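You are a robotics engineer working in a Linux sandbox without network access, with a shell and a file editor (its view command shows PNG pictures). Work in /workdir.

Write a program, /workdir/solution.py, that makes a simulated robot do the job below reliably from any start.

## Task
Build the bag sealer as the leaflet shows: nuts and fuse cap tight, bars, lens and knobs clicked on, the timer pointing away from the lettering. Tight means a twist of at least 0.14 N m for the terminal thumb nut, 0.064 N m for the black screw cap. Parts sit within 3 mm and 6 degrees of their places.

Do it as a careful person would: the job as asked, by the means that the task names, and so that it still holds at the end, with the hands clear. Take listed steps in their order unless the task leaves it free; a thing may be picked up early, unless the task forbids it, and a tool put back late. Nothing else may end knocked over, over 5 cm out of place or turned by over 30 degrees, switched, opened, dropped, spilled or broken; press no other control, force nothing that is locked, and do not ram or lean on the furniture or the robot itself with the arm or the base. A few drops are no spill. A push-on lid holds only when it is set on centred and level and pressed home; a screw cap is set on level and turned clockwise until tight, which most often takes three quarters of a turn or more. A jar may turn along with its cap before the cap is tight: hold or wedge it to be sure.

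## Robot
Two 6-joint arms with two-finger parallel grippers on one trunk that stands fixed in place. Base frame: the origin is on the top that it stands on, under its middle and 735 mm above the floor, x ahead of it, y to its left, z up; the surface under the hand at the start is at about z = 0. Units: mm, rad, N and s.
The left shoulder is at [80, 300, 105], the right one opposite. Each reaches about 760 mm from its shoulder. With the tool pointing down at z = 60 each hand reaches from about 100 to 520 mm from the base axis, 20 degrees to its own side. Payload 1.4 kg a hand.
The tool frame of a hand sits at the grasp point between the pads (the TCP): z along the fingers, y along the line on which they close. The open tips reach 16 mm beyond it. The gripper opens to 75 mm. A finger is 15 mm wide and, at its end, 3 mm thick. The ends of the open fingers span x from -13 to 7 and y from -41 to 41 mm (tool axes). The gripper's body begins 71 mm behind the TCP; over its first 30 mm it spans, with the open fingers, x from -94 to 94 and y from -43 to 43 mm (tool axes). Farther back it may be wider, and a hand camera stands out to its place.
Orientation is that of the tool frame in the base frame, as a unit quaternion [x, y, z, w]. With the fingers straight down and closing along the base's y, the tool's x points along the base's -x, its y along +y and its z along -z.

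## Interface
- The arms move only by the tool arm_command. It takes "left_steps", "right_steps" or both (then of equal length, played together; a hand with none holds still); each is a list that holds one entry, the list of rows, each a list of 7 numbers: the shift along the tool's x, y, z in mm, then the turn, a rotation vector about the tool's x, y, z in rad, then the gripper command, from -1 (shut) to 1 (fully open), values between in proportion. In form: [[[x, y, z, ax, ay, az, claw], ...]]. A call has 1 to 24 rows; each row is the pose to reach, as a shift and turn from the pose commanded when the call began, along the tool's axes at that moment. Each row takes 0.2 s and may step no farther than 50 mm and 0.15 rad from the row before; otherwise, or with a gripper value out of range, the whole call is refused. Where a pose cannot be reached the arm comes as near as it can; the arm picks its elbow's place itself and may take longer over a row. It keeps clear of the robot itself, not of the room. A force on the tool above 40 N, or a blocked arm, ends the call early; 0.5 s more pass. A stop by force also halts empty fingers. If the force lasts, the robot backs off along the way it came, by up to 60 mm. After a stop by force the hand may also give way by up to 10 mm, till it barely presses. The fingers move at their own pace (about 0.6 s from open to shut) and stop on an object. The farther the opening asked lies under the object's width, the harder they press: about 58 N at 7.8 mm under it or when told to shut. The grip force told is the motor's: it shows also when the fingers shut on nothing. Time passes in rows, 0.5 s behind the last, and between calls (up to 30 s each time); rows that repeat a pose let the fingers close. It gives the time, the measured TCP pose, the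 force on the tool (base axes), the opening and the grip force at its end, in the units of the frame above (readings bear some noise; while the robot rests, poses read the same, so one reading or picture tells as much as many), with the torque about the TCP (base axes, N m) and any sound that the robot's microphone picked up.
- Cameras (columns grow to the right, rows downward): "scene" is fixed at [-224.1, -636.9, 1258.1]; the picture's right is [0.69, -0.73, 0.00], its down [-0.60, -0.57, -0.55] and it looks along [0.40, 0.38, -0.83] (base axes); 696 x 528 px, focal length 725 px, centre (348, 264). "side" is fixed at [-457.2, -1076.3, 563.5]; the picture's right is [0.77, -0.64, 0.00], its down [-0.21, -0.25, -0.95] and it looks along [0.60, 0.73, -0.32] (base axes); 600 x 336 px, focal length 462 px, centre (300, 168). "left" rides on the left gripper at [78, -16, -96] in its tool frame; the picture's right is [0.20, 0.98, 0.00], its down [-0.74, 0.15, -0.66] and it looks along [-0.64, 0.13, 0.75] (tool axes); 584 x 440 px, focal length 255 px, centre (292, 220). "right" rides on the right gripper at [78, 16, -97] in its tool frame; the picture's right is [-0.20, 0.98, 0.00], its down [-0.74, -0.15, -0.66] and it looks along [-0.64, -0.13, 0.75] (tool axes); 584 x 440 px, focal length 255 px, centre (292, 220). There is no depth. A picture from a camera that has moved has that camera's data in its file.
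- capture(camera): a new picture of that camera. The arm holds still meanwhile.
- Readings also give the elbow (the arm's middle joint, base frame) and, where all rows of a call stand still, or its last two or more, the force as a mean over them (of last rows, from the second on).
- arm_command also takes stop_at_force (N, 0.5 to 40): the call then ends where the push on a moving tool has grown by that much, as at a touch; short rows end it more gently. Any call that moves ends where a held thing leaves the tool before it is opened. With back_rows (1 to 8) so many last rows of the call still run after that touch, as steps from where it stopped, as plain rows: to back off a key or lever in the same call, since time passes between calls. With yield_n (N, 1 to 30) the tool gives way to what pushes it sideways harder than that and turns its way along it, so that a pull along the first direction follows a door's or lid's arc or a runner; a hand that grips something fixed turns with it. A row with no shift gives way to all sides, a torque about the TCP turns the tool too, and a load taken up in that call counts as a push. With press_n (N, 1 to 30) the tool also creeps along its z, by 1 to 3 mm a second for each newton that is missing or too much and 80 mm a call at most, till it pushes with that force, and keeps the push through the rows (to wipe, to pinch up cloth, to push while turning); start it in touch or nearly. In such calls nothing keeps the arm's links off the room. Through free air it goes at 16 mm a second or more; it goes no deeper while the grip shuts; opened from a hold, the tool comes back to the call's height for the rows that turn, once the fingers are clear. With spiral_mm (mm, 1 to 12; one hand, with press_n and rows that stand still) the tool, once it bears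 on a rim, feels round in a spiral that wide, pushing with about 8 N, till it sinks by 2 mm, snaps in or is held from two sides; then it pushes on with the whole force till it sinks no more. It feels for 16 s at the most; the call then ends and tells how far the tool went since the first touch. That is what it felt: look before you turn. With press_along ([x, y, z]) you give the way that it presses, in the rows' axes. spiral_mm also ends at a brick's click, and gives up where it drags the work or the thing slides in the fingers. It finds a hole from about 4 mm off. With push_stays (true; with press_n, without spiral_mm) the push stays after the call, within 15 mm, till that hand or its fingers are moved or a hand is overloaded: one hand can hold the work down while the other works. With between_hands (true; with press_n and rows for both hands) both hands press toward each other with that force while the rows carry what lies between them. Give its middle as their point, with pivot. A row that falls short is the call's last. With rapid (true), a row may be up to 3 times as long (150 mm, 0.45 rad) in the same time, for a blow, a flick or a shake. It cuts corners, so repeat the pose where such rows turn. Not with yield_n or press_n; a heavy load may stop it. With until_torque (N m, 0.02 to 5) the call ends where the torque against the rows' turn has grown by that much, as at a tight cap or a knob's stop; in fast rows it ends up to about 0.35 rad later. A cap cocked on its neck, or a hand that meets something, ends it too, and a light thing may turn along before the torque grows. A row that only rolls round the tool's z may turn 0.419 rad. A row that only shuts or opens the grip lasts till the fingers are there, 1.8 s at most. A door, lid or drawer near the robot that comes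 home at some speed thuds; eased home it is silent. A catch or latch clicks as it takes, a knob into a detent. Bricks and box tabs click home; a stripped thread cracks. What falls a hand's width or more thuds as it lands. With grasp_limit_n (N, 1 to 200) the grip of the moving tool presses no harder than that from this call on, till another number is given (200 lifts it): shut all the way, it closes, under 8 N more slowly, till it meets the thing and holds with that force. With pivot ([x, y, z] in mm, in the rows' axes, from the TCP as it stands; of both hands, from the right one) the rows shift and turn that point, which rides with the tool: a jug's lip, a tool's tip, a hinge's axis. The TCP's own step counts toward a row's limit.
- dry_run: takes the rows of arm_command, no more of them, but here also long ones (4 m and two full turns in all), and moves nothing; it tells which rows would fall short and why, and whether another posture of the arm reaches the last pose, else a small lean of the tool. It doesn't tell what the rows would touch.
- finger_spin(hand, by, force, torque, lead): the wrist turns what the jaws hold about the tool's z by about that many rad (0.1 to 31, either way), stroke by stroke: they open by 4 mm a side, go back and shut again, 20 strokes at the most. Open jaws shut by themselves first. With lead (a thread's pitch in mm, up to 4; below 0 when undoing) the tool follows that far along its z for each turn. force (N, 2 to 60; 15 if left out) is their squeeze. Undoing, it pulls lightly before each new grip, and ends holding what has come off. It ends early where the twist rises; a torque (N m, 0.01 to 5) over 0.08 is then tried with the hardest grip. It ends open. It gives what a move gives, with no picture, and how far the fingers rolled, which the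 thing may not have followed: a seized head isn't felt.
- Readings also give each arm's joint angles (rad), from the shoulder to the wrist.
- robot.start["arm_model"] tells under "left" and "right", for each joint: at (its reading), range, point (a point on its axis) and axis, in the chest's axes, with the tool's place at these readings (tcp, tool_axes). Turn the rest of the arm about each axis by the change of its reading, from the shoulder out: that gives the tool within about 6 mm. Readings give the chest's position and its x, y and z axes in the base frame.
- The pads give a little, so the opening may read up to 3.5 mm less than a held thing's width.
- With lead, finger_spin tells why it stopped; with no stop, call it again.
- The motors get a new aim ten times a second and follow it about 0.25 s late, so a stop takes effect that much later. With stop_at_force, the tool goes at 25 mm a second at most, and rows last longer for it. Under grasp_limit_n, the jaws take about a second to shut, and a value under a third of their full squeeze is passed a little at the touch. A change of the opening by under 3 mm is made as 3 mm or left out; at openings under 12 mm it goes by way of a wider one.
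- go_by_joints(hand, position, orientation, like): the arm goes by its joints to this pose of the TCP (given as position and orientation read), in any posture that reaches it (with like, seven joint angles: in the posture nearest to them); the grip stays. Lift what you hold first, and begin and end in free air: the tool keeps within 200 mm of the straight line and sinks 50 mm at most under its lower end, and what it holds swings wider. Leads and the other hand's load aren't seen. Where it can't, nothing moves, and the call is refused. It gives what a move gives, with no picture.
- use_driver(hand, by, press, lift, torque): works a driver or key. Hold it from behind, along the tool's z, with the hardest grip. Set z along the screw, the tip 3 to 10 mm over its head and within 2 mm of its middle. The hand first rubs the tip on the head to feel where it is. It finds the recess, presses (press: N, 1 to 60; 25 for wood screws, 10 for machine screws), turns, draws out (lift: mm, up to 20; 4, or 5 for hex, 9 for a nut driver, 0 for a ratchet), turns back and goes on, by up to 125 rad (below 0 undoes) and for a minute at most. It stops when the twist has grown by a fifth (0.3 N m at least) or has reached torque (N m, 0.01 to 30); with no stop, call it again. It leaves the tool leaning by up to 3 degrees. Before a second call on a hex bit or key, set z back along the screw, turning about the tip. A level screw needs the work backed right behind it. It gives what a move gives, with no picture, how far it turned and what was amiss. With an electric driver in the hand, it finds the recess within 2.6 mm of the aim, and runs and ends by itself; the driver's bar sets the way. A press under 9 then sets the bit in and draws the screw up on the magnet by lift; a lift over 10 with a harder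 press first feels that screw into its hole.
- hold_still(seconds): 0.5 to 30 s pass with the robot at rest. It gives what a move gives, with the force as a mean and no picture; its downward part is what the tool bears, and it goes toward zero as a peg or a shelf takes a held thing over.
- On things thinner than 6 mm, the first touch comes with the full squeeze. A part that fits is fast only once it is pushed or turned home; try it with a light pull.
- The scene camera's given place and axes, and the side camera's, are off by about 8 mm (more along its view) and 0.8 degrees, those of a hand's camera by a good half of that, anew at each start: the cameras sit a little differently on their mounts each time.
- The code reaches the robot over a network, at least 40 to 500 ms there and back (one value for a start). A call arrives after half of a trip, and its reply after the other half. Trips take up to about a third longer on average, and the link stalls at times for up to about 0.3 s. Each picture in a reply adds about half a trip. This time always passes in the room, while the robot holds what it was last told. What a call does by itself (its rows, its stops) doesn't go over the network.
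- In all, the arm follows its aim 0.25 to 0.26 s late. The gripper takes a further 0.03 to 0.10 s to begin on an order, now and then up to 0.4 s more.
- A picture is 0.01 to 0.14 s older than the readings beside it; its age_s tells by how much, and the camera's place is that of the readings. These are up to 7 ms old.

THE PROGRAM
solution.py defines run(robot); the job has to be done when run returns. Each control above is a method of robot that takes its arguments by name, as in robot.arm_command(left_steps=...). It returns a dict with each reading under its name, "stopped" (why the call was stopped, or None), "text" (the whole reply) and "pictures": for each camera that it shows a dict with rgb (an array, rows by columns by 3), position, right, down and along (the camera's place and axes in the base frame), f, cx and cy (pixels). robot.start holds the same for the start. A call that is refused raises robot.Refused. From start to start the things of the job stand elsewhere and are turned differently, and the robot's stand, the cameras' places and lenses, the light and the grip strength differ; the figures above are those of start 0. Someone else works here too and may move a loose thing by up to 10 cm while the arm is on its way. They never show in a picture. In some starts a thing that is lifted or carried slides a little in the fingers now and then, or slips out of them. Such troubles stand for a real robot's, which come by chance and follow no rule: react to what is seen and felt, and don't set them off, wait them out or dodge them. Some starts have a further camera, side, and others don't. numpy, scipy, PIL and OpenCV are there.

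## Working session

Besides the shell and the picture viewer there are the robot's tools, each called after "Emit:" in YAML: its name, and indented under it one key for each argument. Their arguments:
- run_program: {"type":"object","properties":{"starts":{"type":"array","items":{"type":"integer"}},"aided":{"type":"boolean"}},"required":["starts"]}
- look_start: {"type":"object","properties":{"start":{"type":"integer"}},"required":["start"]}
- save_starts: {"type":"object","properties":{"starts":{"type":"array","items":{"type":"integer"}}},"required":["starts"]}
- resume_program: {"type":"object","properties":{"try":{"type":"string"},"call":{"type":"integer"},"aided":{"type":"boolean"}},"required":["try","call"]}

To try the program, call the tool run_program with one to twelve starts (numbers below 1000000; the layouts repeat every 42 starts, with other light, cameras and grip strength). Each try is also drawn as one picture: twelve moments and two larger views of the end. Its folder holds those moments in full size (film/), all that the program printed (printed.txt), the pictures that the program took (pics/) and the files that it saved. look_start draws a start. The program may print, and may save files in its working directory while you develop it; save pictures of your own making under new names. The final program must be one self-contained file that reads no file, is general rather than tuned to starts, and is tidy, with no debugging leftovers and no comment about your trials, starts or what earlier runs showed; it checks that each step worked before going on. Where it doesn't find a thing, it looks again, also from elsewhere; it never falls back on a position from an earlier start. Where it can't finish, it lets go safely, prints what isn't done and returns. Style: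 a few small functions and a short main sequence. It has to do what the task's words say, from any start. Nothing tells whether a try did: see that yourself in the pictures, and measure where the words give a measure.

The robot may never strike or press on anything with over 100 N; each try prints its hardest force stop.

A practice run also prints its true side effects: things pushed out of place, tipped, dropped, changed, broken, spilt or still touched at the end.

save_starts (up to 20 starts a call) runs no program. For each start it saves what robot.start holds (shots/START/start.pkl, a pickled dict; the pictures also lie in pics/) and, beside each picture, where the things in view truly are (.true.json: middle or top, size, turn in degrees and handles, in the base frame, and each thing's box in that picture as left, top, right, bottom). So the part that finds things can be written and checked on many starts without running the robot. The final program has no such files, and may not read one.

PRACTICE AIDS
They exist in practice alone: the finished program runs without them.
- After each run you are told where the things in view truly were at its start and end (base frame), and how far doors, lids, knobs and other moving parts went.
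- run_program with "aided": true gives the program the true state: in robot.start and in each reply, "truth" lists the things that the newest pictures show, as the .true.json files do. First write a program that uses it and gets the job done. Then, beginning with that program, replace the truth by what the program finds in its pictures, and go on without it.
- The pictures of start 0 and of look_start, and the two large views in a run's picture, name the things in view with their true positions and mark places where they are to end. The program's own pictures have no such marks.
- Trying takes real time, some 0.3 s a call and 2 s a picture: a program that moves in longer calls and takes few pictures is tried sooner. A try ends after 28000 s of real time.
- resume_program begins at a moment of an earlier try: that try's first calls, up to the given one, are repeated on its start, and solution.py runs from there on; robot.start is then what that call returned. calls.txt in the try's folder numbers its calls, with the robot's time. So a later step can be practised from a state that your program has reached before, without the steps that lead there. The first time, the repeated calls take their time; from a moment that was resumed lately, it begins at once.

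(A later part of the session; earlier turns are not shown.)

```bash
cd /workdir && cat src/f_arm.py src/g_plan.py
```

```text
# ---------------------------------------------------------------- one arm

# by how many mrad each motor trails: on its own, and more for each 300 mm at which its joint bears the wrist
FRICTION = np.array([[7.5, -3.85, 2, 8.4, 13, 13], [0, 21.1, 15.2, 34, 0, 0]])
SAG = np.array([[0, 1, -2.5, 0, 0, 0], [0, -3.5, 0, 0, 0, 0]])
STIFFNESS = np.array([80, 80, 80, 10, 10, 10]) * 1000
UP = np.array([0, -1.0, 0, 0, 0, 0])


class Trouble(Exception):
    """A step did not work."""


class Arm:
    """An arm and its camera. Poses are true ones, except for read and aim, which are those of the motors."""

    def __init__(self, robot, side):
        self.robot, self.side, self.flaws = robot, side, FLAW_MEAN
        self.chain = Chain(robot.start["arm_model"][side], np.array(robot.start["chest position"]))
        self.claw, self.extra, self.sounds = 1.0, np.zeros((2, 2, 6)), ""
        self.note(robot.start)
        self.aim = self.read
        self.given = self.mount = inv(self.read) @ camera_pose(robot.start["pictures"][side])
        self.gain, self.offset = np.ones(3), np.zeros(6)
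        self.load = self.grip = self.source = self.hold = self.taken = None

    def note(self, reply):
        side = self.side
        self.q = np.array(reply[side + "_joint angles"])[JOINTS]
        self.read = pose(reply[side + "_position"], Rotation.from_quat(reply[side + "_orientation"]).as_rotvec())
        self.gap, self.reply = reply[side + "_finger_gap"], reply
        self.sounds += str(reply.get("heard", ""))
        heard(self)

    def flaw(self, q):
        return flaw_slopes(self.chain, q) @ self.flaws + self.offset

    @property
    def lag(self):
        return np.linalg.lstsq(self.chain.jacobian(self.q), twist(inv(self.read) @ self.aim), rcond=None)[0]

    @property
    def geared(self):
        """The reading, less the play of the gears toward the side that each motor pulls to."""
        return moved(self.read, -self.chain.jacobian(self.q) @ (PLAY * np.tanh(self.lag / 0.004)))

    @property
    def tool(self):
        return moved(self.geared, self.flaw(self.q))

    @property
    def held(self):
        return self.tool @ self.hold

    @property
    def holds(self):
        return abs(self.gap - self.grip.width + 1) < 2.8

    @property
    def clicked(self):
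        return "snap" in self.sounds or "click" in self.sounds

    def solve(self, poses):
        """The joint readings that truly bring the tool to these poses, and the room that the joints have left."""
        q, room = self.chain.solve(poses)
        for _ in range(2):
            q, room = self.chain.solve(poses @ inv(moved(np.eye(4), self.flaw(q))))
        return q, room

    def joints(self, tool):
        return self.solve(tool)[0][0]

    def forward(self, q):
        return moved(self.chain.forward(q), self.flaw(q))

    def lead(self, q, way):
        """How far ahead the motors must aim for the joints to move this way against their friction."""
        _, axes, points = self.chain.links(q)
        lever = abs((np.cross(Z, points[..., 4:5, :] - points) * axes).sum(-1)) / 300
        return (way * np.maximum(FRICTION[0] + FRICTION[1] * lever, 7.5) + abs(way) * (SAG[0] + SAG[1] * lever)) / 1000

    def send(self, aims, **options):
        """Plays the aims as rows."""
        for first in range(0, len(aims), 24):
            rows = [[*map(float, twist(inv(self.aim) @ aim)), self.claw] for aim in aims[first:first + 24]]
            self.note(self.robot.arm_command(**{self.side + "_steps": [rows]}, **options))
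            self.aim = aims[first:first + 24][-1]
            if self.reply["stopped"] or "out of reach" in self.reply["text"]:
                short, self.aim, why = twist(inv(self.read) @ self.aim), self.read, self.reply["stopped"]
                self.anchor()
                if why or norm(short[:3]) > 25 or norm(short[3:]) > 0.2:
                    raise Trouble(f"the {self.side} arm was stopped: {why or 'out of reach'}")

    def play(self, path, **options):
        """Aims at these joint angles in turn, with rows put in between where a step is too long for one."""
        rows = [self.chain.solve(self.aim)[0][0]]
        for goal in path:
            step = twist(inv(self.chain.forward(rows[-1])) @ self.chain.forward(goal))
            rows += list(np.linspace(rows[-1], goal, int(max(norm(step[:3]) / 40, norm(step[3:]) / 0.145)) + 2)[1:])
        self.send(self.chain.forward(np.array(rows[1:])), **options)

    def follow(self, path, pace=30.0):
        """Goes through the joint angles of a path, easing in and out, at pace mm a row at most."""
        for goal in path:
            start = self.chain.solve(self.aim)[0][0]
            between = self.chain.forward(np.linspace(start, goal, 21))
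            steps = np.array([twist(inv(a) @ b) for a, b in zip(between, between[1:])])
            rows = int(25 * max(norm(steps[:, :3], axis=1).max() / pace, norm(steps[:, 3:], axis=1).max() / 0.14)) + 1
            share = np.arange(1, rows + 1) / rows
            share -= 0.22 * np.sin(2 * np.pi * share) / (2 * np.pi)
            self.play(start + np.outer(share, goal - start))

    def trace(self, path):
        """Runs through joint angles that lie close together, leading each joint past its friction."""
        self.play(path + self.lead(path, np.tanh(np.gradient(path, axis=0) / 0.003)))

    def open(self, gap):
        self.claw = min(1.0, 2 * gap / 75 - 1)
        self.send([self.aim])

    def shut(self, force):
        self.claw = -1.0
        self.send([self.aim], grasp_limit_n=force)

    def raised(self, tool, height):
        """The joint angles that lift a pose: straight up where the arm can, else by the shoulder."""
        q, room = self.solve(np.array([at(0, 0, height) @ tool, tool]))
        return q[0] if room[0] > 0.06 else self.swung(tool, height)

    def swung(self, tool, height):
        return self.joints(tool) + UP * height / norm(tool[:2, 3] - self.chain.points[0, :2])

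    def creep(self, goal, pace=5.0):
        """Goes a short way to these joint angles, leading each joint past its friction."""
        change = goal - self.chain.solve(self.geared)[0][0]
        change *= abs(change) > 0.002
        rows = int(max(norm(self.chain.jacobian(self.q)[:3] @ change) / pace, abs(change).max() / 0.05)) + 1
        start = self.chain.solve(self.read)[0][0]
        ramp = start + np.outer(np.r_[1:rows + 1, rows] / rows, change)
        self.play(np.vstack([ramp + self.lead(ramp, np.sign(change)), start + change]))
        crept(self,start,change)

    def strain(self, force, torque=(0, 0, 0)):
        """How far beyond their places the motors must aim for the fingertips to exert a force and a torque."""
        force, torque = np.array([force, torque]) @ self.tool[:3, :3]
        return self.chain.jacobian(self.q).T @ np.r_[force, torque + np.cross(8 * Z, force)] / STIFFNESS

    def bear(self, strains):
        self.play(self.chain.solve(self.read)[0] + strains)

    def anchor(self):
        """Makes sure that the motors aim where they are thought to, which a stop or a press leaves in doubt."""
        with contextlib.suppress(self.robot.Refused):
            self.note(self.robot.go_by_joints(hand=self.side, position=self.aim[:3, 3].tolist(),
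                                              orientation=Rotation.from_matrix(self.aim[:3, :3]).as_quat().tolist()))

    def settle(self, goal, points, tolerance, frame=np.eye(4)):
        """Brings points that ride with the tool to where they are at the goal: roughly, then with the wrist across the frame's z."""
        self.extra[0] = 0
        for _ in range(10):
            tool, J = self.tool, self.chain.jacobian(self.q)
            miss, error = (place(goal, points) - place(tool, points)) @ frame[:3, :3], twist(inv(tool) @ goal)
            across = norm(miss[:, :2], axis=1).max()
            if across > 3.5 or abs(miss[:, 2]).max() > 2.2 or norm(error[3:]) > 0.035:
                change = np.linalg.lstsq(J, error, rcond=None)[0]
                self.nudge(change * (abs(change) > 0.003))
            elif across > tolerance:
                moves = (J[:3, 3:].T[:, None] + np.cross(J[3:, 3:].T[:, None], points)) @ tool[:3, :3].T @ frame[:3, :2]
                change = np.linalg.lstsq(np.vstack([moves.reshape(3, -1).T, np.diag([10, 10, 20])]),
                                         np.r_[miss[:, :2].ravel(), 0, 0, 0], rcond=None)[0]
                self.nudge(np.r_[0, 0, 0, change * (abs(change) > 0.0008)])
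            else:
                break
        log('    settled',_,'%.1f'%across,miss[:,2],'extra',(self.extra*1000).reshape(4,6).round().astype(int).tolist() if _>7 else '')

    def nudge(self, change):
        """Turns the joints a little: by leading them past their friction, or for the least steps by a short kick."""
        J, before, way, lag = self.chain.jacobian(self.q), self.geared, np.sign(change), self.lag
        small = abs(change) < 0.006
        kind = small.astype(int), (change > 0).astype(int), range(6)
        lead = self.lead(self.q, way) * (1 + small) + way * self.extra[kind]
        rest = np.where((change == 0) & (abs(lag) < 0.005), lag, change)
        self.bear(np.array([rest + lead + 1.5 * small * change, *[rest + ~small * lead] * 2, rest, rest]))
        short = way * (change - np.linalg.lstsq(J, twist(inv(before) @ self.geared), rcond=None)[0])
        self.extra[kind] += np.clip(np.where(small, 1.2, 0.5) * short, -0.004, 0.004)

    def look(self):
        picture = self.robot.capture(camera=self.side)["pictures"][self.side]
        view = View(picture, self.gain, self.tool @ self.mount, [(fingers(self.gap, 0.7), inv(self.mount))])
        view.arm, view.read, view.slopes = self, self.geared, flaw_slopes(self.chain, self.q)
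        return view


def camera_pose(picture):
    axes = np.transpose([picture[name] for name in ("right", "down", "along")])
    return pose(picture["position"], Rotation.from_matrix(axes).as_rotvec())


# ---------------------------------------------------------------- the parts, how each may be held, and where it goes

class Thing:
    def __init__(self, name, shape, T=None, outline=None):
        self.name, self.shape, self.T, self.outline = name, shape, T, outline or shape


@dataclass
class Grip:
    """A point of a part between the pads, the hand's pose on the part, and the part's width there."""
    contact: np.ndarray
    tool: np.ndarray
    width: float
    cost: float
    final: bool


RESTS = {"insulator": (0, 90), "strip": (0,), "bar": (0, 98), "spring": (0, 90), "fuse": (0, 90), "lever": (0,), "pin": (90,), "knob": (0, 120, 180)}
RIMS = {"cap": 9.5, "lens": 6.4, "timer": 7}
TILTS = np.arange(-180, 180, 7.5)
TO_CAMERA = unit(np.array([78, 0, -105]))


class Part(Thing):
    """
    seat: its place on its base. depth: how far above that it first meets the base. stop: how far above it the
    sliding ends. turns: its symmetry about z. holds: (x, z, width) of the places to grip it by; those with a
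    turn of the hand added serve only to lay it down anew. push: the most force that it takes to get it home.
    twist: the torque that makes it tight.
    """

    def __init__(self, name, base, seat, depth, stop, turns, holds, squeeze, push=0, twist=0.0):
        super().__init__(name, SHAPES[name], outline=Shape(SHAPES[name].solids[:1]) if name == "pin" else None)
        self.base, self.seat, self.depth, self.stop = base, seat, depth, stop
        self.squeeze, self.push, self.clicks, self.twist = squeeze, push, push > 20, twist
        self.points = self.shape.sample(5)
        self.middle = (self.shape.points.min(0) + self.shape.points.max(0)) / 2
        self.tip, self.loose = self.shape.points[:, 2].min(), stop * bool(twist)
        self.round = np.ptp(self.shape.points[:, 0]) < 90
        self.symmetries = turn(Z, np.arange(turns) * 360 / turns)
        self.rests = RESTS.get(name, (0, 90, 180))
        self.perches = {"lever": (13, 0), "strip": (9, 0)}.get(name, (0,))
        self.steady, self.done, self.sure = False, False, 0.33 if name == "fuse" else 0.45
        self.grips = []
        spins = [0] if turns > 1 else range(0, 360, 15 if self.round else 180)
        for (x, z, width, *spare), spin, inset in itertools.product(holds, spins, (7, 11, 13)):
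            tools = at(x, 0, z) @ turn(Z, spin) @ (*spare, np.eye(4))[0] @ turn(Y, TILTS + 180) @ at(1, 0, -inset)
            blind = (abs(tools[:, 2, :3] @ TO_CAMERA) < 0.45) * (name in RIMS)
            costs = 0.06 * abs(x - holds[0][0]) + 0.3 * (inset > 7) + 1.2 * (inset > 11) + 1.25 * len(spare) + 8 * blind
            self.grips += [Grip(np.array([x, 0, z]), tool, width, cost, not spare) for tool, cost in zip(tools, costs)]

    @property
    def goal(self):
        return self.base.T @ self.seat

    def shun(self, failed):
        """Makes a grip that has failed, and those like it, less welcome."""
        for grip in self.grips:
            grip.cost += 2.5 * (angle(grip.tool[:3, 2], failed.tool[:3, 2]) < 10)

    def ends(self, z):
        """The points at this height that have to be in place: one for a round part, else two."""
        return np.array([(0, 0, z)] if self.round else [(-60, 0, z), (60, 0, z)])


def parts(body):
    """The parts in the leaflet's order."""
    along = lambda z, width, *xs: [(x, z, width) for x in xs]
    lever = Part("lever", body, HINGE @ turn(Y, -9.5), 25, 0, 1, along(3.5, 25.4, 60, 40, 85), 58)
    return [Part("insulator", body, SEAL, 6.4, 0, 2, along(10.5, 14, 0, -22, 22), 45),
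            Part("strip", body, SEAL @ at(0, 0, 15.7), 16.5, 8, 2, along(0.8, 6, 0, -25, 25), 15),
            *(Part("nut", body, SEAL @ at(82 * k, 0, 19.3), 12.9, 6, 24, [(0, 10, 20.7)], 50, twist=0.14) for k in SIDES),
            Part("cover", body, SEAL, 16.8, 0, 2, along(13.5, 19, 0, -20, 20), 15),
            *(Part("bar", body, SEAL @ at(0, 18.8 * k, 1.4), 9.8, 5, 2, [(0, 25, 9.4), (0, 23, 25.4, turn(Z, 90))], 58, 38) for k in (1, -1)),
            Part("spring", body, SPRING_PEG, 17.7, 0, 24, [(0, 31, 17)], 15),
            Part("fuse", body, HOLDER, 19.2, 4, 24, [(0, 27, 6)], 15),
            Part("timer", body, DIAL @ at(0, 0, 1.8), 10.8, 5, 1, [(0, 11, 28)], 58, 38),
            Part("lens", body, LAMP, 8.8, 3.5, 24, [(0, 7.5, 15.5)], 40, 38),
            Part("cap", body, HOLDER @ at(0, 0, 5.2), 27, 6, 24, [(0, 20, 23), (0, 15, 29.7, ACROSS)], 35, twist=0.064),
            lever,
            Part("pin", body, HINGE @ at(0, -19.6) @ ACROSS, 45.3, 0, 24, [(0, 11, 17.4), (0, -12, 5.4, turn(Z, 0))], 58, 10),
            Part("knob", lever, at(262, 0, 10.5), 12, 6, 24, [(0, 26, 39)], 58, 38)]


# ---------------------------------------------------------------- free room

BULK = Shape([*(box((-94, 94), (y, y + 21.5), (-101, -71), BLACK) for y in (-43, 0, 21.5)), box((-94, 100), (-55, 55), (-130, -101), BLACK),
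              lathe([(30, -225), (62, -190), (62, -145)], BLACK, at(-44), 8)]).sample(14)
HAND = KDTree(np.vstack([BULK, fingers(50).sample(14)]))


@functools.cache
def finger_points(gap):
    return fingers(gap).sample(3.5)


class Ground:
    """The heights of the things on the table, in cells of 1 mm."""
    corner, size = np.array([-150, -750]), np.array([950, 1550])

    def __init__(self, things):
        self.grown = {0: np.zeros(self.size, np.float32)}
        for thing in things:
            for solid in thing.shape.solids:
                ends = place(thing.T, solid.points)[:, :2] - self.corner
                (x0, y0), (x1, y1) = np.clip([ends.min(0) - 1, ends.max(0) + 2], 0, self.size).astype(int)
                a, b, c, d = np.float32(solid.planes @ inv(thing.T) @ at(*self.corner)).T[..., None, None]
                x, y = np.ogrid[x0:x1, y0:y1]
                level = -(a * np.float32(x) + b * np.float32(y) + d) / np.where(abs(c) < 1e-4, 1e-4, c)
                upper = c.ravel() > -1e-4
                top, cells = level[upper].min(0), self.grown[0][x0:x1, y0:y1]
                np.maximum(cells, np.where(top >= level[~upper].max(0), top, 0), out=cells)

    def heights(self, points, margin):
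        """The height of all that lies within the margin of each point."""
        if margin not in self.grown:
            self.grown[margin] = cv2.dilate(self.grown[0], np.ones((2 * margin + 1,) * 2, np.uint8))
        cells = np.clip(points[..., :2] - self.corner + 0.5, 0, self.size - 1).astype(int)
        return self.grown[margin][cells[..., 0], cells[..., 1]]

    def gap(self, points, margin):
        return (points[..., 2] - self.heights(points, margin)).min(-1)

    def clearance(self, tools, gap, margin, load=np.zeros((0, 3))):
        """By how much the hand and its load keep the margin at each of the poses."""
        points, bulk = np.vstack([finger_points(round(gap)), load]), max(margin, 7)
        return np.minimum(self.gap(place(tools, points), margin) - margin, self.gap(place(tools, BULK), bulk) - bulk)

    def opening(self, tool, width):
        """The widest useful opening of the fingers round something this wide."""
        return next((width + extra for extra in (16, 12, 9) if self.clearance(tool, width + extra, 2) > -1), width + 6)


# ---------------------------------------------------------------- choosing grips and ways

def effort(arm, tools, ground, width, push=0):
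    """How awkward each pose is for a hand that opens round something this wide, and pushes down; endless where it cannot."""
    lean = np.degrees(np.arccos(np.clip(-tools[..., 2, 2], -1, 1)))
    cost = (lean / 30) ** 2 + (tools[..., 2, 1] / 0.25) ** 2
    good = (lean < 62) & (abs(tools[..., 2, 1]) < 0.6)
    if good.any():
        q, room = arm.chain.solve(tools[good] @ inv(moved(np.eye(4), arm.flaw(arm.chain.zero))))
        if push:
            strain = -push * (tools[good][:, 2:3, :3] @ arm.chain.jacobian(q)[:, :3])[:, 0] / STIFFNESS
            room = np.minimum(room, arm.chain.solve(arm.chain.forward(q + strain))[1] + 0.06)
            cost[good] += (norm(strain[:, 3:], axis=1) / 0.2) ** 4
        cost[good] += (0.25 / np.maximum(room, 0.01)) ** 2
        good[good] = room > 0.09
    if good.any():
        foot, shoulder, elbow = arm.chain.links(q[room > 0.09])[2].swapaxes(0, 1)[:3]
        own = np.stack([foot - 35 * Z, foot, *np.linspace(shoulder, elbow, 8)], 1)
        cost[good] += np.minimum(66 / HAND.query(place(inv(tools[good]), own), distance_upper_bound=110)[0].min(1), 2) ** 8
        tight = np.minimum(ground.clearance(tools[good], width, 1), ground.clearance(tools[good], width + 6, 1))
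        cost[good] += 1.5 * (ground.clearance(tools[good], width + 12, 3) < -1) + 0.7 * (tight < 1.5) + (tight < 0) * (8 - 4 * tight)
        good[good] = tight > -3
    return np.where(good, cost, np.inf)


def options(arms, part, ground, *places):
    """For each arm and grip: which of the part's symmetric poses suits best at all of the places (pose, push), and its cost."""
    tools = part.symmetries @ np.array([grip.tool for grip in part.grips])[:, None]
    widths, cost = np.array([grip.width for grip in part.grips]), np.zeros((2, *tools.shape[:2]))
    for (k, arm), (T, push), width in itertools.product(enumerate(arms), places, set(widths)):
        cost[k, widths == width] += effort(arm, T @ tools[widths == width], ground, width, push) / len(places)
    return places[0][0] @ part.symmetries[cost.argmin(2)], cost.min(2) + [grip.cost for grip in part.grips]


def resting_places(cell, part, ground):
    """Poses in which a part may be laid down for a new grip, on free and level spots all over the table."""
    tilts = [tilt for tilt in part.rests if tilt < 100 and (part.name, tilt) != ("fuse", 0)]
    yaws = lambda tilt: range(0, 360, 30) if tilt or len(part.symmetries) == 1 else range(0, 180, 180 if part.round else 30)
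    ways = [turn(Z, yaw) @ turn(X, tilt) @ pose(-part.middle) for tilt in tilts for yaw in yaws(tilt)]
    shifts = np.array(sorted(itertools.product(range(-48, 49, 12), range(-72, 73, 24), [0]), key=norm))
    for way, x, y in itertools.product(ways, (190, 290, 390), (-330, -160, 0, 160, 330)):
        spots, points = shifts + [x, y, 0], place(way, part.points)
        under, level = spots[:, None] + points * [1.3, 1.3, 0], cell.level(spots)
        free = (cell.level(under) == level[:, None]).all(1) & (ground.heights(under, 10).max(1) < level + 2)
        free &= (level < DECK) | (way[2, 2] > 0.9)
        for k in np.flatnonzero(free)[:1]:
            yield at(*spots[k, :2], level[k] - points[:, 2].min()) @ way


def plan(cell, part):
    """The first move on the cheapest way to the seat: arm, grip, the part's pose as taken and as put, and whether that is the seat."""
    ground = cell.ground(part)
    starts, taking = options(cell.arms, part, ground, (part.T, 0))
    home = (part.goal, 28) if part.clicks else (part.goal @ at(0, 0, part.stop), 0)
    ends, seating = options(cell.arms, part, ground, home, (part.goal @ at(0, 0, part.depth + 3), 0))
    onward = seating = seating + np.where([grip.final for grip in part.grips], 0, np.inf)
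    spots = [options(cell.arms, part, ground, (T, 0)) for T in resting_places(cell, part, ground)] if (taking + seating).min() > 7 else []
    if spots:
        poses, costs = map(np.array, zip(*spots))
        slants = np.arange(-5, 6) if part.name == "bar" else np.arange(-3, 4)
        putting = np.array([np.roll(costs.reshape(len(spots), 2, -1, len(TILTS)), -k, 3).reshape(costs.shape) + 3.4 * abs(k / slants[-1]) ** 3 for k in slants])
        for _ in range(3):
            via = putting + 4 + (costs + onward).min((1, 2))[:, None, None]
            onward = np.minimum(seating, via.min((0, 1)))
    k, g = np.unravel_index((taking + onward).argmin(), taking.shape)
    log('plan',part.name,cell.arms[k].side,'take %.1f on %.1f direct %.1f'%(taking[k,g],onward[k,g],(taking+seating).min()),'spots',len(spots),'contact',part.grips[g].contact,'tilt',TILTS[g%len(TILTS)],'inset %.0f'%(inv(part.grips[g].tool)@np.r_[part.grips[g].contact,1])[2])
    if not np.isfinite(taking + onward)[k, g]:
        raise Trouble(f"no hand can get the {part.name} to its place")
    if seating[k, g] <= onward[k, g]:
        return cell.arms[k], part.grips[g], starts[k, g], part.goal @ inv(home[0]) @ ends[k, g], True
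    slant, spot = np.unravel_index(via[:, :, k, g].argmin(), via.shape[:2])
    other = g - g % len(TILTS) + (g + slants[slant]) % len(TILTS)
    return cell.arms[k], part.grips[g], starts[k, g], poses[spot, k, other] @ part.grips[other].tool @ inv(part.grips[g].tool), False


def best_stroke(cell, part):
    """The arm, and the longest clockwise run of its hand's poses round a part that is to be screwed down."""
    ground, runs = cell.ground(part), []
    for arm, grip in itertools.product(cell.arms, part.grips[:2 * len(TILTS)]):
        tools = part.goal @ turn(Z, -np.arange(0, 720, 7.5)) @ grip.tool
        cost = np.tile(effort(arm, tools[:48], ground, grip.width + 6), 2)
        for good, run in itertools.groupby(range(96), key=lambda k: cost[k] < 6):
            run = list(run)[:24]
            if good:
                runs.append((len(run) - 3 * (cost[run].mean() + 5 * grip.cost), arm, grip, tools[run]))
    if not runs or len(max(runs, key=lambda run: run[0])[3]) < 4:
        raise Trouble(f"no hand can turn the {part.name}")
    return max(runs, key=lambda run: run[0])[1:]
```

```bash
cd /workdir && cat src/h_cell.py src/i_find.py
```

```text
# ---------------------------------------------------------------- the work cell

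SURVEY = [(0, 340, 175, 9, 0), (0, 430, 150, 13, 0), (25, 430, 150, 13, 0), (40, 340, 175, 9, 0), (15, 340, 175, 9, 0),
          (35, 230, 175, 5, 0), (30, 180, 165, 3, 100), (-10, 230, 175, 5, 0), (-30, 180, 165, 3, -100), (-55, 230, 175, 5, 0),
          (-70, 330, 175, 9, 0), (-45, 340, 175, 9, 0), (-30, 430, 150, 13, 0), (-15, 340, 175, 9, 0)]
PARKED = (25, 300, 175, 9, 0)


def posture(arm, outward, radius, height, pitch, roll):
    """Joint angles for a hand that is swung outward from straight ahead, mirrored for the right arm."""
    k = 1 if arm.side == "left" else -1
    T = at(*arm.chain.points[0, :2]) @ turn(Z, outward * k) @ at(radius, 0, height) @ turn(Y, -pitch) @ turn(Z, roll * k) @ DOWN
    return arm.chain.solve(T)[0][0]


class Cell:
    """The two arms and all that is known to be on the table."""

    def __init__(self, robot):
        self.arms = [Arm(robot, side) for side in ("left", "right")]
        self.body, self.rest = Thing("body", body_shape()), Thing("rest", REST)
        self.parts = parts(self.body)
        self.trays = [Thing("tray", tray_shape(colour), outline=tray_outline(colour)) for colour in (BLUE, GREY)]
        self.obstacles = [Thing("mast", Shape([rod(55, 0, 110, BLACK, at(30, -20))]), np.eye(4))]
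        self.views, self.surveys, self.known = [], 0, False

    def things(self, *but):
        return [thing for thing in (self.body, *self.trays, self.rest, *self.parts) if thing.T is not None and thing not in but]

    def scenery(self, *but):
        return [(thing.shape, thing.T) for thing in self.things(*but)]

    def ground(self, *but):
        return Ground(self.things(*but) + self.obstacles)

    def level(self, points):
        """The height of the table, the tray or the body's deck under each point."""
        within = lambda thing, *half: (abs(place(inv(thing.T), points)[..., :2]) < half).all(-1)
        return np.maximum(DECK * within(self.body, 175, 55), 6 * (within(self.trays[0], 103, 118) | within(self.trays[1], 103, 118)))

    def survey(self):
        """Looks over the table with each hand, each time from other places, and finds each camera's colour cast and place."""
        ground, shift, self.views = self.ground(), [8 * np.sin(2 * self.surveys), 0, 0, 0, 0], []
        self.surveys += 1
        for arm in self.arms:
            arm.anchor()
            self.travel(arm, posture(arm, *PARKED))
            arm.open(75)
        for arm in self.arms:
            views = []
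            for stop in SURVEY:
                choices = posture(arm, *np.add(stop, shift)) + np.outer(np.arange(0, 0.6, 0.05), UP)
                self.travel(arm, choices[np.argmax(ground.clearance(arm.forward(choices), 75, 20) > 0)], ground)
                views.append(arm.look())
            self.travel(arm, posture(arm, *PARKED), ground)
            gain = TABLE / np.median([tone for view in views for tone in table_tone(view.rgb)], 0)
            arm.gain = arm.gain * gain
            for view in views:
                view.rgb *= gain
                view.T, view.near = arm.given, []
            arm.mount = inv(fit(fingers(75), np.eye(4), doubt((2.5, 2.9, 6), 0.4, arm.given), views[::4]).T) @ arm.given
            for view in views:
                view.near = [(fingers(75, 0.7), inv(arm.mount))]
            self.views += views
        self.place_views()

    def place_views(self):
        for view in self.views:
            view.tool = moved(view.read, view.slopes @ view.arm.flaws)
            view.T = view.tool @ view.arm.mount

    def calibrate(self, marks, blurs):
        """Finds the flaws of both arms together with the places of some large things."""
        cov = block_diag(*[np.diag(FLAW_SIZE ** 2)] * 2, *[doubt((15, 15, 0.01), (0.001, 0.001, 4))] * len(marks))
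        slots = np.split(np.eye(len(cov)), np.cumsum([len(FLAW_SIZE)] * 2 + [6] * len(marks))[:-1])
        for blur in blurs:
            sights = []
            for view, (mark, slot) in itertools.product(self.views, zip(marks, slots[2:])):
                if view.pixels(place(mark.T, mark.outline.points))[1].mean() > 0.2:
                    frame = inv(mark.T) @ view.tool
                    H = slot - adjoint(frame) @ view.slopes @ slots[self.arms.index(view.arm)]
                    sights.append(Sight(view, mark.outline, mark.T, [(m.outline, m.T) for m in marks if m is not mark], H, doubt(0.5, 0.2, frame)))
            found = align(sights, cov, 400, blur, sum((FLAW_MEAN - arm.flaws) @ slot for arm, slot in zip(self.arms, slots)))
            for arm, slot in zip(self.arms, slots):
                arm.flaws = arm.flaws + slot @ found.step
            for mark, slot in zip(marks, slots[2:]):
                mark.T = moved(mark.T, slot @ found.step)
            self.place_views()
        log('calibrated', found.support)

    def travel(self, arm, goal, ground=None):
        """Goes to these joint angles, with the shoulder raised on the way as far as the things on the table ask."""
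        ground, start = ground or self.ground(), arm.chain.solve(arm.aim)[0][0]
        load = place(arm.hold, arm.load.points) if arm.load else np.zeros((0, 3))
        arm.offset = np.zeros(6)
        for margin, lifts in itertools.product((16, 6), sorted(itertools.product((0, 0.1, 0.2, 0.35, 0.5, 0.7), repeat=2), key=sum)):
            path = np.array([start, goal]) + np.outer(lifts, UP)
            if ground.clearance(arm.forward(np.linspace(*path, 40)), arm.gap, margin, load).min() > 0:
                return arm.follow([q for q, lift in zip(path, lifts) if lift] + [goal], 30 if arm.load else 45)
        raise Trouble(f"the {arm.side} arm has no free way")

    def approach(self, arm, tool, least):
        """Goes to where the hand is safely above a pose, the other hand out of the way. Gives that height."""
        other = self.arms[arm is self.arms[0]]
        if abs(other.q - posture(other, *PARKED)).max() > 0.1:
            self.travel(other, posture(other, *PARKED))
        ground, load = self.ground(), place(arm.hold, arm.load.points) if arm.load else np.zeros((0, 3))
        height = next((h for h in range(least, 140, 10) if ground.clearance(arm.forward(arm.raised(tool, h)), arm.gap, 10, load) > 4), 140)
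        self.travel(arm, arm.raised(tool, height), ground)
        return height

    def locate(self, arm):
        """Takes a picture and corrects the hand's pose by how the body shows in it."""
        view, body, tool = arm.look(), self.body, arm.tool
        others = self.scenery(body) + ([(arm.load.shape, arm.held)] if arm.load else [])
        fits = (fit(body.shape, body.T, doubt(size, size / 3, inv(body.T) @ tool), [view], others, count=1500) for size in (1.5, 5))
        found = next((found for found in fits if found.support > 0.35), None)
        if not found:
            snap(view,[(body.shape,body.T)],'lost')
            raise Trouble("the body is not where it was")
        change = twist(inv(tool) @ body.T @ inv(found.T) @ tool)
        log('    locate %.2f'%(found.support), change*DEG)
        arm.offset = arm.offset + change
        view.T = arm.tool @ arm.mount
        return view

    def measure(self, arm, view):
        """Finds how the part sits in the fingers. The farther it seems to have slid in them, the better that has to show."""
        part, tool, pads = arm.load, arm.tool, pose(place(arm.taken, arm.grip.contact))
        if not arm.holds:
            raise Trouble(f"the {part.name} is not well in the fingers")

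        def refit(hold, mm=1, degrees=2, across=1.0):
            cov = doubt((mm, 0.2 * across, mm), (across, degrees, 0.7 * across), inv(hold) @ pads)
            found = fit(part.shape, tool @ hold, cov, [view], self.scenery())
            return found.support, inv(tool) @ found.T

        (best, hold), taken = refit(arm.taken), arm.taken
        log('    measure %.2f'%best, twist(inv(pads)@hold@inv(taken)@pads)*DEG)
        for swing, mm, degrees in ((0, 4, 10), (-5, 1, 2), (5, 1, 2))[:1 if part.round else 3]:
            support, slid = refit(refit(pads @ turn(Y, swing) @ inv(pads) @ taken, mm, degrees, 0.1)[1])
            slide = twist(inv(pads) @ slid @ inv(taken) @ pads)
            support -= 0.04 + 0.012 * norm(slide[:3]) + 0.2 * norm(slide[3:])
            if support > best:
                log('    SLID %.2f'%support, slide*DEG)
                best, hold, arm.taken = support, slid, slid
        arm.hold = inv(tool) @ pointed(part, tool @ hold, [view], 25)
        snap(view,[(part.shape,arm.held),(self.body.shape,self.body.T)],'m_'+part.name)


# ---------------------------------------------------------------- finding things

# the order of the search, and the height at which each part shows best from above; 0: by its glitter, not its colour
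SEEK_AT = {"lever": 30, "insulator": 13, "strip": 13, "cover": 13, "bar": 13, "knob": 30, "pin": 13, "timer": 13,
           "cap": 13, "lens": 13, "nut": 13, "spring": 0, "fuse": 0}
CELL = 2
GRID = np.dstack(np.mgrid[40:680:CELL, -600:640:CELL]).astype(np.float32)


def grown(mask, cells):
    return cv2.dilate(mask.astype(np.uint8), np.ones((2 * cells + 1,) * 2, np.uint8)) > 0


def mosaic(views, heights, things):
    """The table from above: the mean colour in which the views show each cell at its height."""
    points = np.dstack([GRID, heights + 0 * GRID[..., 0]])
    total, weights = np.zeros(points.shape, np.float32), np.zeros(points.shape[:2], np.float32)
    for view in views:
        uv, shown = view.pixels(points)
        hidden = np.zeros(shown[2::4, 2::4].shape, bool)
        hidden[shown[2::4, 2::4]] = view.cast(things, points[2::4, 2::4][shown[2::4, 2::4]])[0] < 0
        distance = norm(points - view.T[:3, 3], axis=2)
        weight = (shown & (distance < 520) & ~grown(hidden, 1).repeat(4, 0).repeat(4, 1)) * (300 / distance) ** 3
        total += weight[..., None] * view.colours(uv)
        weights += weight
    return np.where(weights[..., None] > 0, total / (weights[..., None] + 1e-9), TABLE).astype(np.float32)


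def stencil(shape, T):
    """The colours of a shape from above, round the origin; -1 beside it."""
    reach = (abs(place(T, shape.points)[:, :2]).max(0) / CELL).astype(int) + 5
    cells = np.dstack([*np.mgrid[-reach[0]:reach[0] + 1, -reach[1]:reach[1] + 1] * CELL, np.zeros(2 * reach + 1)])
    solid = shape.cast(place(inv(T), 1e4 * Z), place(inv(T), cells.reshape(-1, 3)))[1]
    return np.where(solid >= 0, shape.colours[solid], -1).reshape(cells.shape[:2])


def matches(shape, turns, evidence, count):
    """The places at which the evidence of each colour best fits the shape from above, each with the turns that suit it."""
    scores = []
    for T in turns:
        colours = stencil(shape, T)
        ring = grown(colours >= 0, 4) & ~grown(colours >= 0, 1)
        masks = [(colour, colours == colour) for colour in set(colours.flat) - {-1} if (colours == colour).sum() > 8]
        scores.append(np.mean([cv2.filter2D(evidence(colour), -1, mask / mask.sum() - ring / ring.sum()) for colour, mask in masks], 0))
    scores = np.array(scores)
    best = scores.max(0)
    for _ in range(count):
        i, j = np.unravel_index(best.argmax(), best.shape)
        near = scores[:, max(i - 1, 0):i + 2, max(j - 1, 0):j + 2].max((1, 2))
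        yield best[i, j], [at(*GRID[i, j]) @ turns[k] for k in np.argsort(-near) if near[k] >= 0.8 * near.max() or k == 0]
        best[norm(GRID - GRID[i, j], axis=2) < 20] = -1


def find_block(cell, thing, colour, length, width, height):
    """Puts a large thing where a rectangle of its colour shows, facing as it did."""
    evidence = likeness(mosaic(cell.views, height, [] if thing is cell.body else [(cell.body.shape, cell.body.T)]), colour)
    block = Shape([box((-length / 2, length / 2), (-width / 2, width / 2), (0, 1), colour)])
    score, (T, *_) = next(matches(block, turn(Z, np.arange(-180, 0, 3)), lambda _: evidence, 1))
    log(thing.name,'%.2f'%score,T[:2,3],'%.0f'%np.degrees(np.arctan2(T[1,0],T[0,0])))
    if score < 0.15:
        raise Trouble(f"the {thing.name} is not to be seen")
    thing.T = T if thing.T is None or T[:3, 0] @ thing.T[:3, 0] > 0 else T @ turn(Z, 180)


def find_furniture(cell):
    """Finds the body, the trays and the leaflet, and calibrates the arms on them."""
    body, bare = cell.body, not cell.parts[0].done
    find_block(cell, body, TEAL, 350, 110, DECK)
    if bare:
        turn_right_way(cell, body, doubt(12, 3))
    cell.calibrate([body], (25, 6))
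    for tray, colour in zip(cell.trays, (BLUE, GREY)):
        find_block(cell, tray, colour, 210, 240, 8)
    cell.calibrate([body, *cell.trays], (12, 4))
    if bare:
        for tray in cell.trays:
            turn_right_way(cell, tray, doubt(0.5, 0.1))
    scenery = cell.scenery(*cell.parts)
    evidence = likeness(mosaic(cell.views, 2, scenery), WHITE) * (GRID[..., 0] > cell.trays[1].T[0, 3] + 60)
    foot = Shape([box((0, 40), (-212, 212), (0, 1), WHITE)])
    T = next(matches(foot, turn(Z, np.arange(-20, 21, 4)), lambda _: evidence, 1))[1][0]
    found = fit(LEAFLET, T, doubt((12, 15, 0.01), (0.01, 0.5, 3)), facing(cell.views, T, scenery, 14), scenery, (0.5, 0.2), 200)
    log('leaflet %.2f'%found.support,T[:2,3],found.T[:2,3])
    cell.obstacles[1:] = [Thing("leaflet", LEAFLET, found.T)]


def turn_right_way(cell, thing, cov):
    views = facing(cell.views, at(0, 0, 110) @ thing.T, [], 6)
    fits = [fit(thing.shape, thing.T @ turn(Z, half), cov, views, slack=(0.5, 0.2) if cov[0, 0] < 1 else (5, 2), count=1500) for half in (0, 180)]
    log('  way',thing.name,['%.3f'%f.support for f in fits])
    if fits[1].support > fits[0].support:
        thing.T = thing.T @ turn(Z, 180)


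def facing(views, T, things, count):
    """The nearest views that show a place."""
    point = T[:3, 3] + 6 * Z
    views = [view for view in views if view.pixels(point)[1] and view.cast(things, point[None])[0][0] > -8]
    return sorted(views, key=lambda view: norm(view.T[:3, 3] - point))[:count]


def sparkle(view):
    """A view that shows how much fine detail there is at each pixel."""
    blue, view = np.log(view.rgb[..., 2:].repeat(3, 2) + 15), copy.copy(view)
    view.rgb = cv2.GaussianBlur(abs(blue - cv2.GaussianBlur(blue, (0, 0), 2)), (0, 0), 2)
    return view


def still_there(cell, part, views):
    """Whether the views show a part about where it was last seen."""
    views = [] if part.T is None else facing(views, part.T @ pose(part.middle), cell.scenery(part), 6)
    found = views and fit(part.shape, part.T, doubt(2, 3, pose(part.middle)), views, cell.scenery(part), (0.4, 0.15), 300)
    if found: log('    still',part.name,'%.2f'%found.support)
    part.T = found.T if found and found.support > part.sure else None
    return part.T is not None


def seek(cell, wanted, views):
    """Finds these parts in the views. Those that don't show are left without a pose."""
    cells = np.dstack([GRID, GRID[..., 0]])
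    level, body = cell.level(cells), [(thing.shape, thing.T) for thing in (cell.body, cell.obstacles[-1])]
    raised = Ground([cell.body]).heights(GRID, 4) > np.maximum(level + 1, DECK - 5)
    backdrops = {WOOD: 1, TEAL: level > 6, BLACK: (GRID[..., 0] < 128) & (abs(abs(GRID[..., 1]) - 300) < 112),
                 **{colour: Ground([tray]).heights(GRID, 12) > 0 for colour, tray in zip((BLUE, GREY), cell.trays)}}
    layer = functools.cache(lambda height: mosaic(views, np.maximum(level - 6, 0) + height, body))

    @functools.cache
    def evidence(height, colour):
        if not height:
            detail = mosaic([sparkle(view) for view in views], np.maximum(level - 6, 0) + 20, body)[..., 0]
            return np.float32(np.minimum(detail / 0.15, 1) * (detail < 1) * ~raised)
        plain = [where * likeness(layer(height), tone) for tone, where in backdrops.items()]
        return np.float32((1 - np.max(plain, 0)) * likeness(layer(height), colour) * ~raised)

    for part in sorted([part for part in wanted if not still_there(cell, part, views)], key=lambda part: list(SEEK_AT).index(part.name)):
        free, best = cell.ground(cell.body, *cell.trays).heights(GRID, 4) == 0, part.sure
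        if not SEEK_AT[part.name]:
            free = free * np.where(cell.ground().heights(GRID, 12) > level + 2, 0.35, 1)
        for score, poses in matches(part.outline, lying(part), lambda colour: evidence(SEEK_AT[part.name], colour) * np.float32(free), 6):
            found = best_pose(cell, part, poses, views)
            log('   ',part.name,'%.2f'%score,len(poses),'%.2f'%found.support,place(found.T,part.middle),'%.0f'%angle(found.T[:3,2],Z))
            if found.support > best:
                best, part.T = found.support, found.T
            if best > part.sure + 0.15:
                break
        if part.name == "lever" and cell.rest.T is None:
            cell.rest.T = part.T
    for part in wanted:
        if part.T is not None:
            settle_down(cell, part, facing(views, part.T @ pose(part.middle), cell.scenery(part), 6) or views[:1])


def lying(part):
    """The ways in which a part may lie, about the spot that shows best."""
    tilts = part.rests + (35,) * (part.name == "nut")
    spot, step = (9 * Z, 15) if part.name == "pin" else (part.middle, 30 if part.round else 6)
    yaws = lambda tilt: range(0, 360 if tilt % 180 or part.name == "lever" else 1 if part.round else 180, step)
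    return [turn(Z, yaw) @ turn(X, tilt) @ pose(-spot) for tilt in tilts for yaw in yaws(tilt)]


def best_pose(cell, part, poses, views):
    """Of some rough poses, the one that the pictures bear out best."""
    scenery, middle = cell.scenery(), pose(part.middle)
    level = cell.level(place(poses[0], part.middle)) + part.perches[0]
    poses = [at(0, 0, level - place(T, part.points)[:, 2].min()) @ T for T in poses[:26]]
    views = facing(views, poses[0] @ middle, scenery, 6)
    if not views:
        return Fit(None, 0.0, T=poses[0])
    cov = doubt((2.5, 2.5, 2) if part.round else (8, 2.5, 2.5), (10, 10, 0.01) if part.round else (4, 1.5, 4), middle)
    fits = [fit(part.shape, T, cov, views[:4], scenery, (0.4, 0.15), 80 if part.round else 200) for T in poses]
    fits = [fit(part.shape, f.T, cov / 2, views, scenery, (0.4, 0.15), 300) for f in sorted(fits, key=lambda f: -f.support)[:3]]
    for found in fits:
        sunk = cell.level(place(found.T, part.middle)) - place(found.T, part.points)[:, 2].min()
        found.support -= 0.03 * (max(sunk - 5, 0) + (abs(angle(found.T[:3, 2], Z) - part.rests[0]) > 20))
    return max(fits, key=lambda found: found.support)


def settle_down(cell, part, views):
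    """Tells which way a part points, and lays it exactly on what is under it unless it leans."""
    turn_round(part, views)
    T, centre = laid_flat(cell, part, part.T), place(part.T, part.middle)
    free, flat = (fit(part.shape, U, doubt(*size, inv(U) @ pose(centre)), views, cell.scenery(part), (1.0, 0.3), 300)
                  for U, size in ((part.T, (1, 1)), (T, ((2, 2, 0.01), (0.01, 0.01, 1)))))
    lean, shift = angle(T[2, :3], part.T[2, :3]), norm(place(T, part.middle) - centre)
    part.steady = shift < 6 and lean < 22 and flat.support > free.support - (0.2 if lean < 3 else 0.07 if part.name != "pin" else 0.02)
    log('      down',part.name,part.steady,'%.1f %.1f  %.2f %.2f'%(angle(T[2, :3], part.T[2, :3]),norm(T[:3, 3] - part.T[:3, 3]),free.support,flat.support))
    part.T = pointed(part, flat.T if part.steady else free.T, views)


def laid_flat(cell, part, T):
    """The nearest pose in which a part rests on what is under it."""
    side, centre = unit(T[2, :3] * [part.round, 1, 0] + 1e-6 * Y), place(T, part.middle)
    up = T[:3, :3] @ max((np.sin(tilt) * side + np.cos(tilt) * Z for tilt in rad(part.rests)), key=lambda up: up @ T[2, :3])
    T = pose(centre, unit(np.cross(up, Z)) * rad(angle(up, Z))) @ pose(-centre) @ T
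    over = place(T, part.shape.points)[:, 2].min() - cell.level(centre)
    return at(0, 0, min(np.subtract(part.perches, over), key=abs)) @ T


def shade(views, T, points, normal):
    """The mean log brightness of some points of a face, over the views that it faces."""
    points, normal = place(T, points), T[:3, :3] @ normal
    weights = np.array([max(0, unit(view.T[:3, 3] - points[0]) @ normal - 0.25) / norm(view.T[:3, 3] - points[0]) ** 2 for view in views])
    return weights @ [np.log(view.colours(view.pixels(points)[0][None])[..., 0].mean() + 5) for view in views] / (weights.sum() + 1e-7)


def pointed(part, T, views, span=180):
    """The pose turned so that the timer's pointer lies along the dark line on its top. Other parts have none."""
    if part.name != "timer":
        return T
    turns, scores = T @ turn(Z, np.arange(-span, span)), np.zeros(2 * span)
    points = place(turns, [(x, y, 18) for x in np.arange(-4, 4.1, 0.25) for y in np.arange(3, 11.1)])
    for view in views:
        light = np.log(view.colours(view.pixels(points)[0])[..., 0] + 5).reshape(-1, 33, 9)
        line = np.clip(np.minimum(light[:, :-16], light[:, 16:]) - light[:, 8:-8], 0, None) ** 0.5
        scores += line.mean(2).max(1) * max(0, unit(view.T[:3, 3] - T[:3, 3]) @ T[:3, 2] - 0.2)
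    return turns[sum(np.roll(scores, k) for k in range(-3, 4)).argmax()]


def turn_round(part, views):
    """Turns the pose of a part with a bore end over end if the dark middle shows at the other end. True if it does so."""
    if part.name not in RIMS:
        return False
    ring = RIMS[part.name] * turn(Z, np.arange(0, 360, 30))[:, :3, 0]
    poses = part.T, part.T @ pose(2 * part.middle) @ turn(X, 180)
    rims, middles = (np.array([shade(views, T, size * ring, -Z) for T in poses]) for size in (1, 0.35))
    dark = (rims - middles - 0.15) * (rims > 0)
    log('      bore',part.name,dark*100)
    part.T = poses[int(dark[1] > dark[0] + 0.05)]
    return part.T is poses[1]
```

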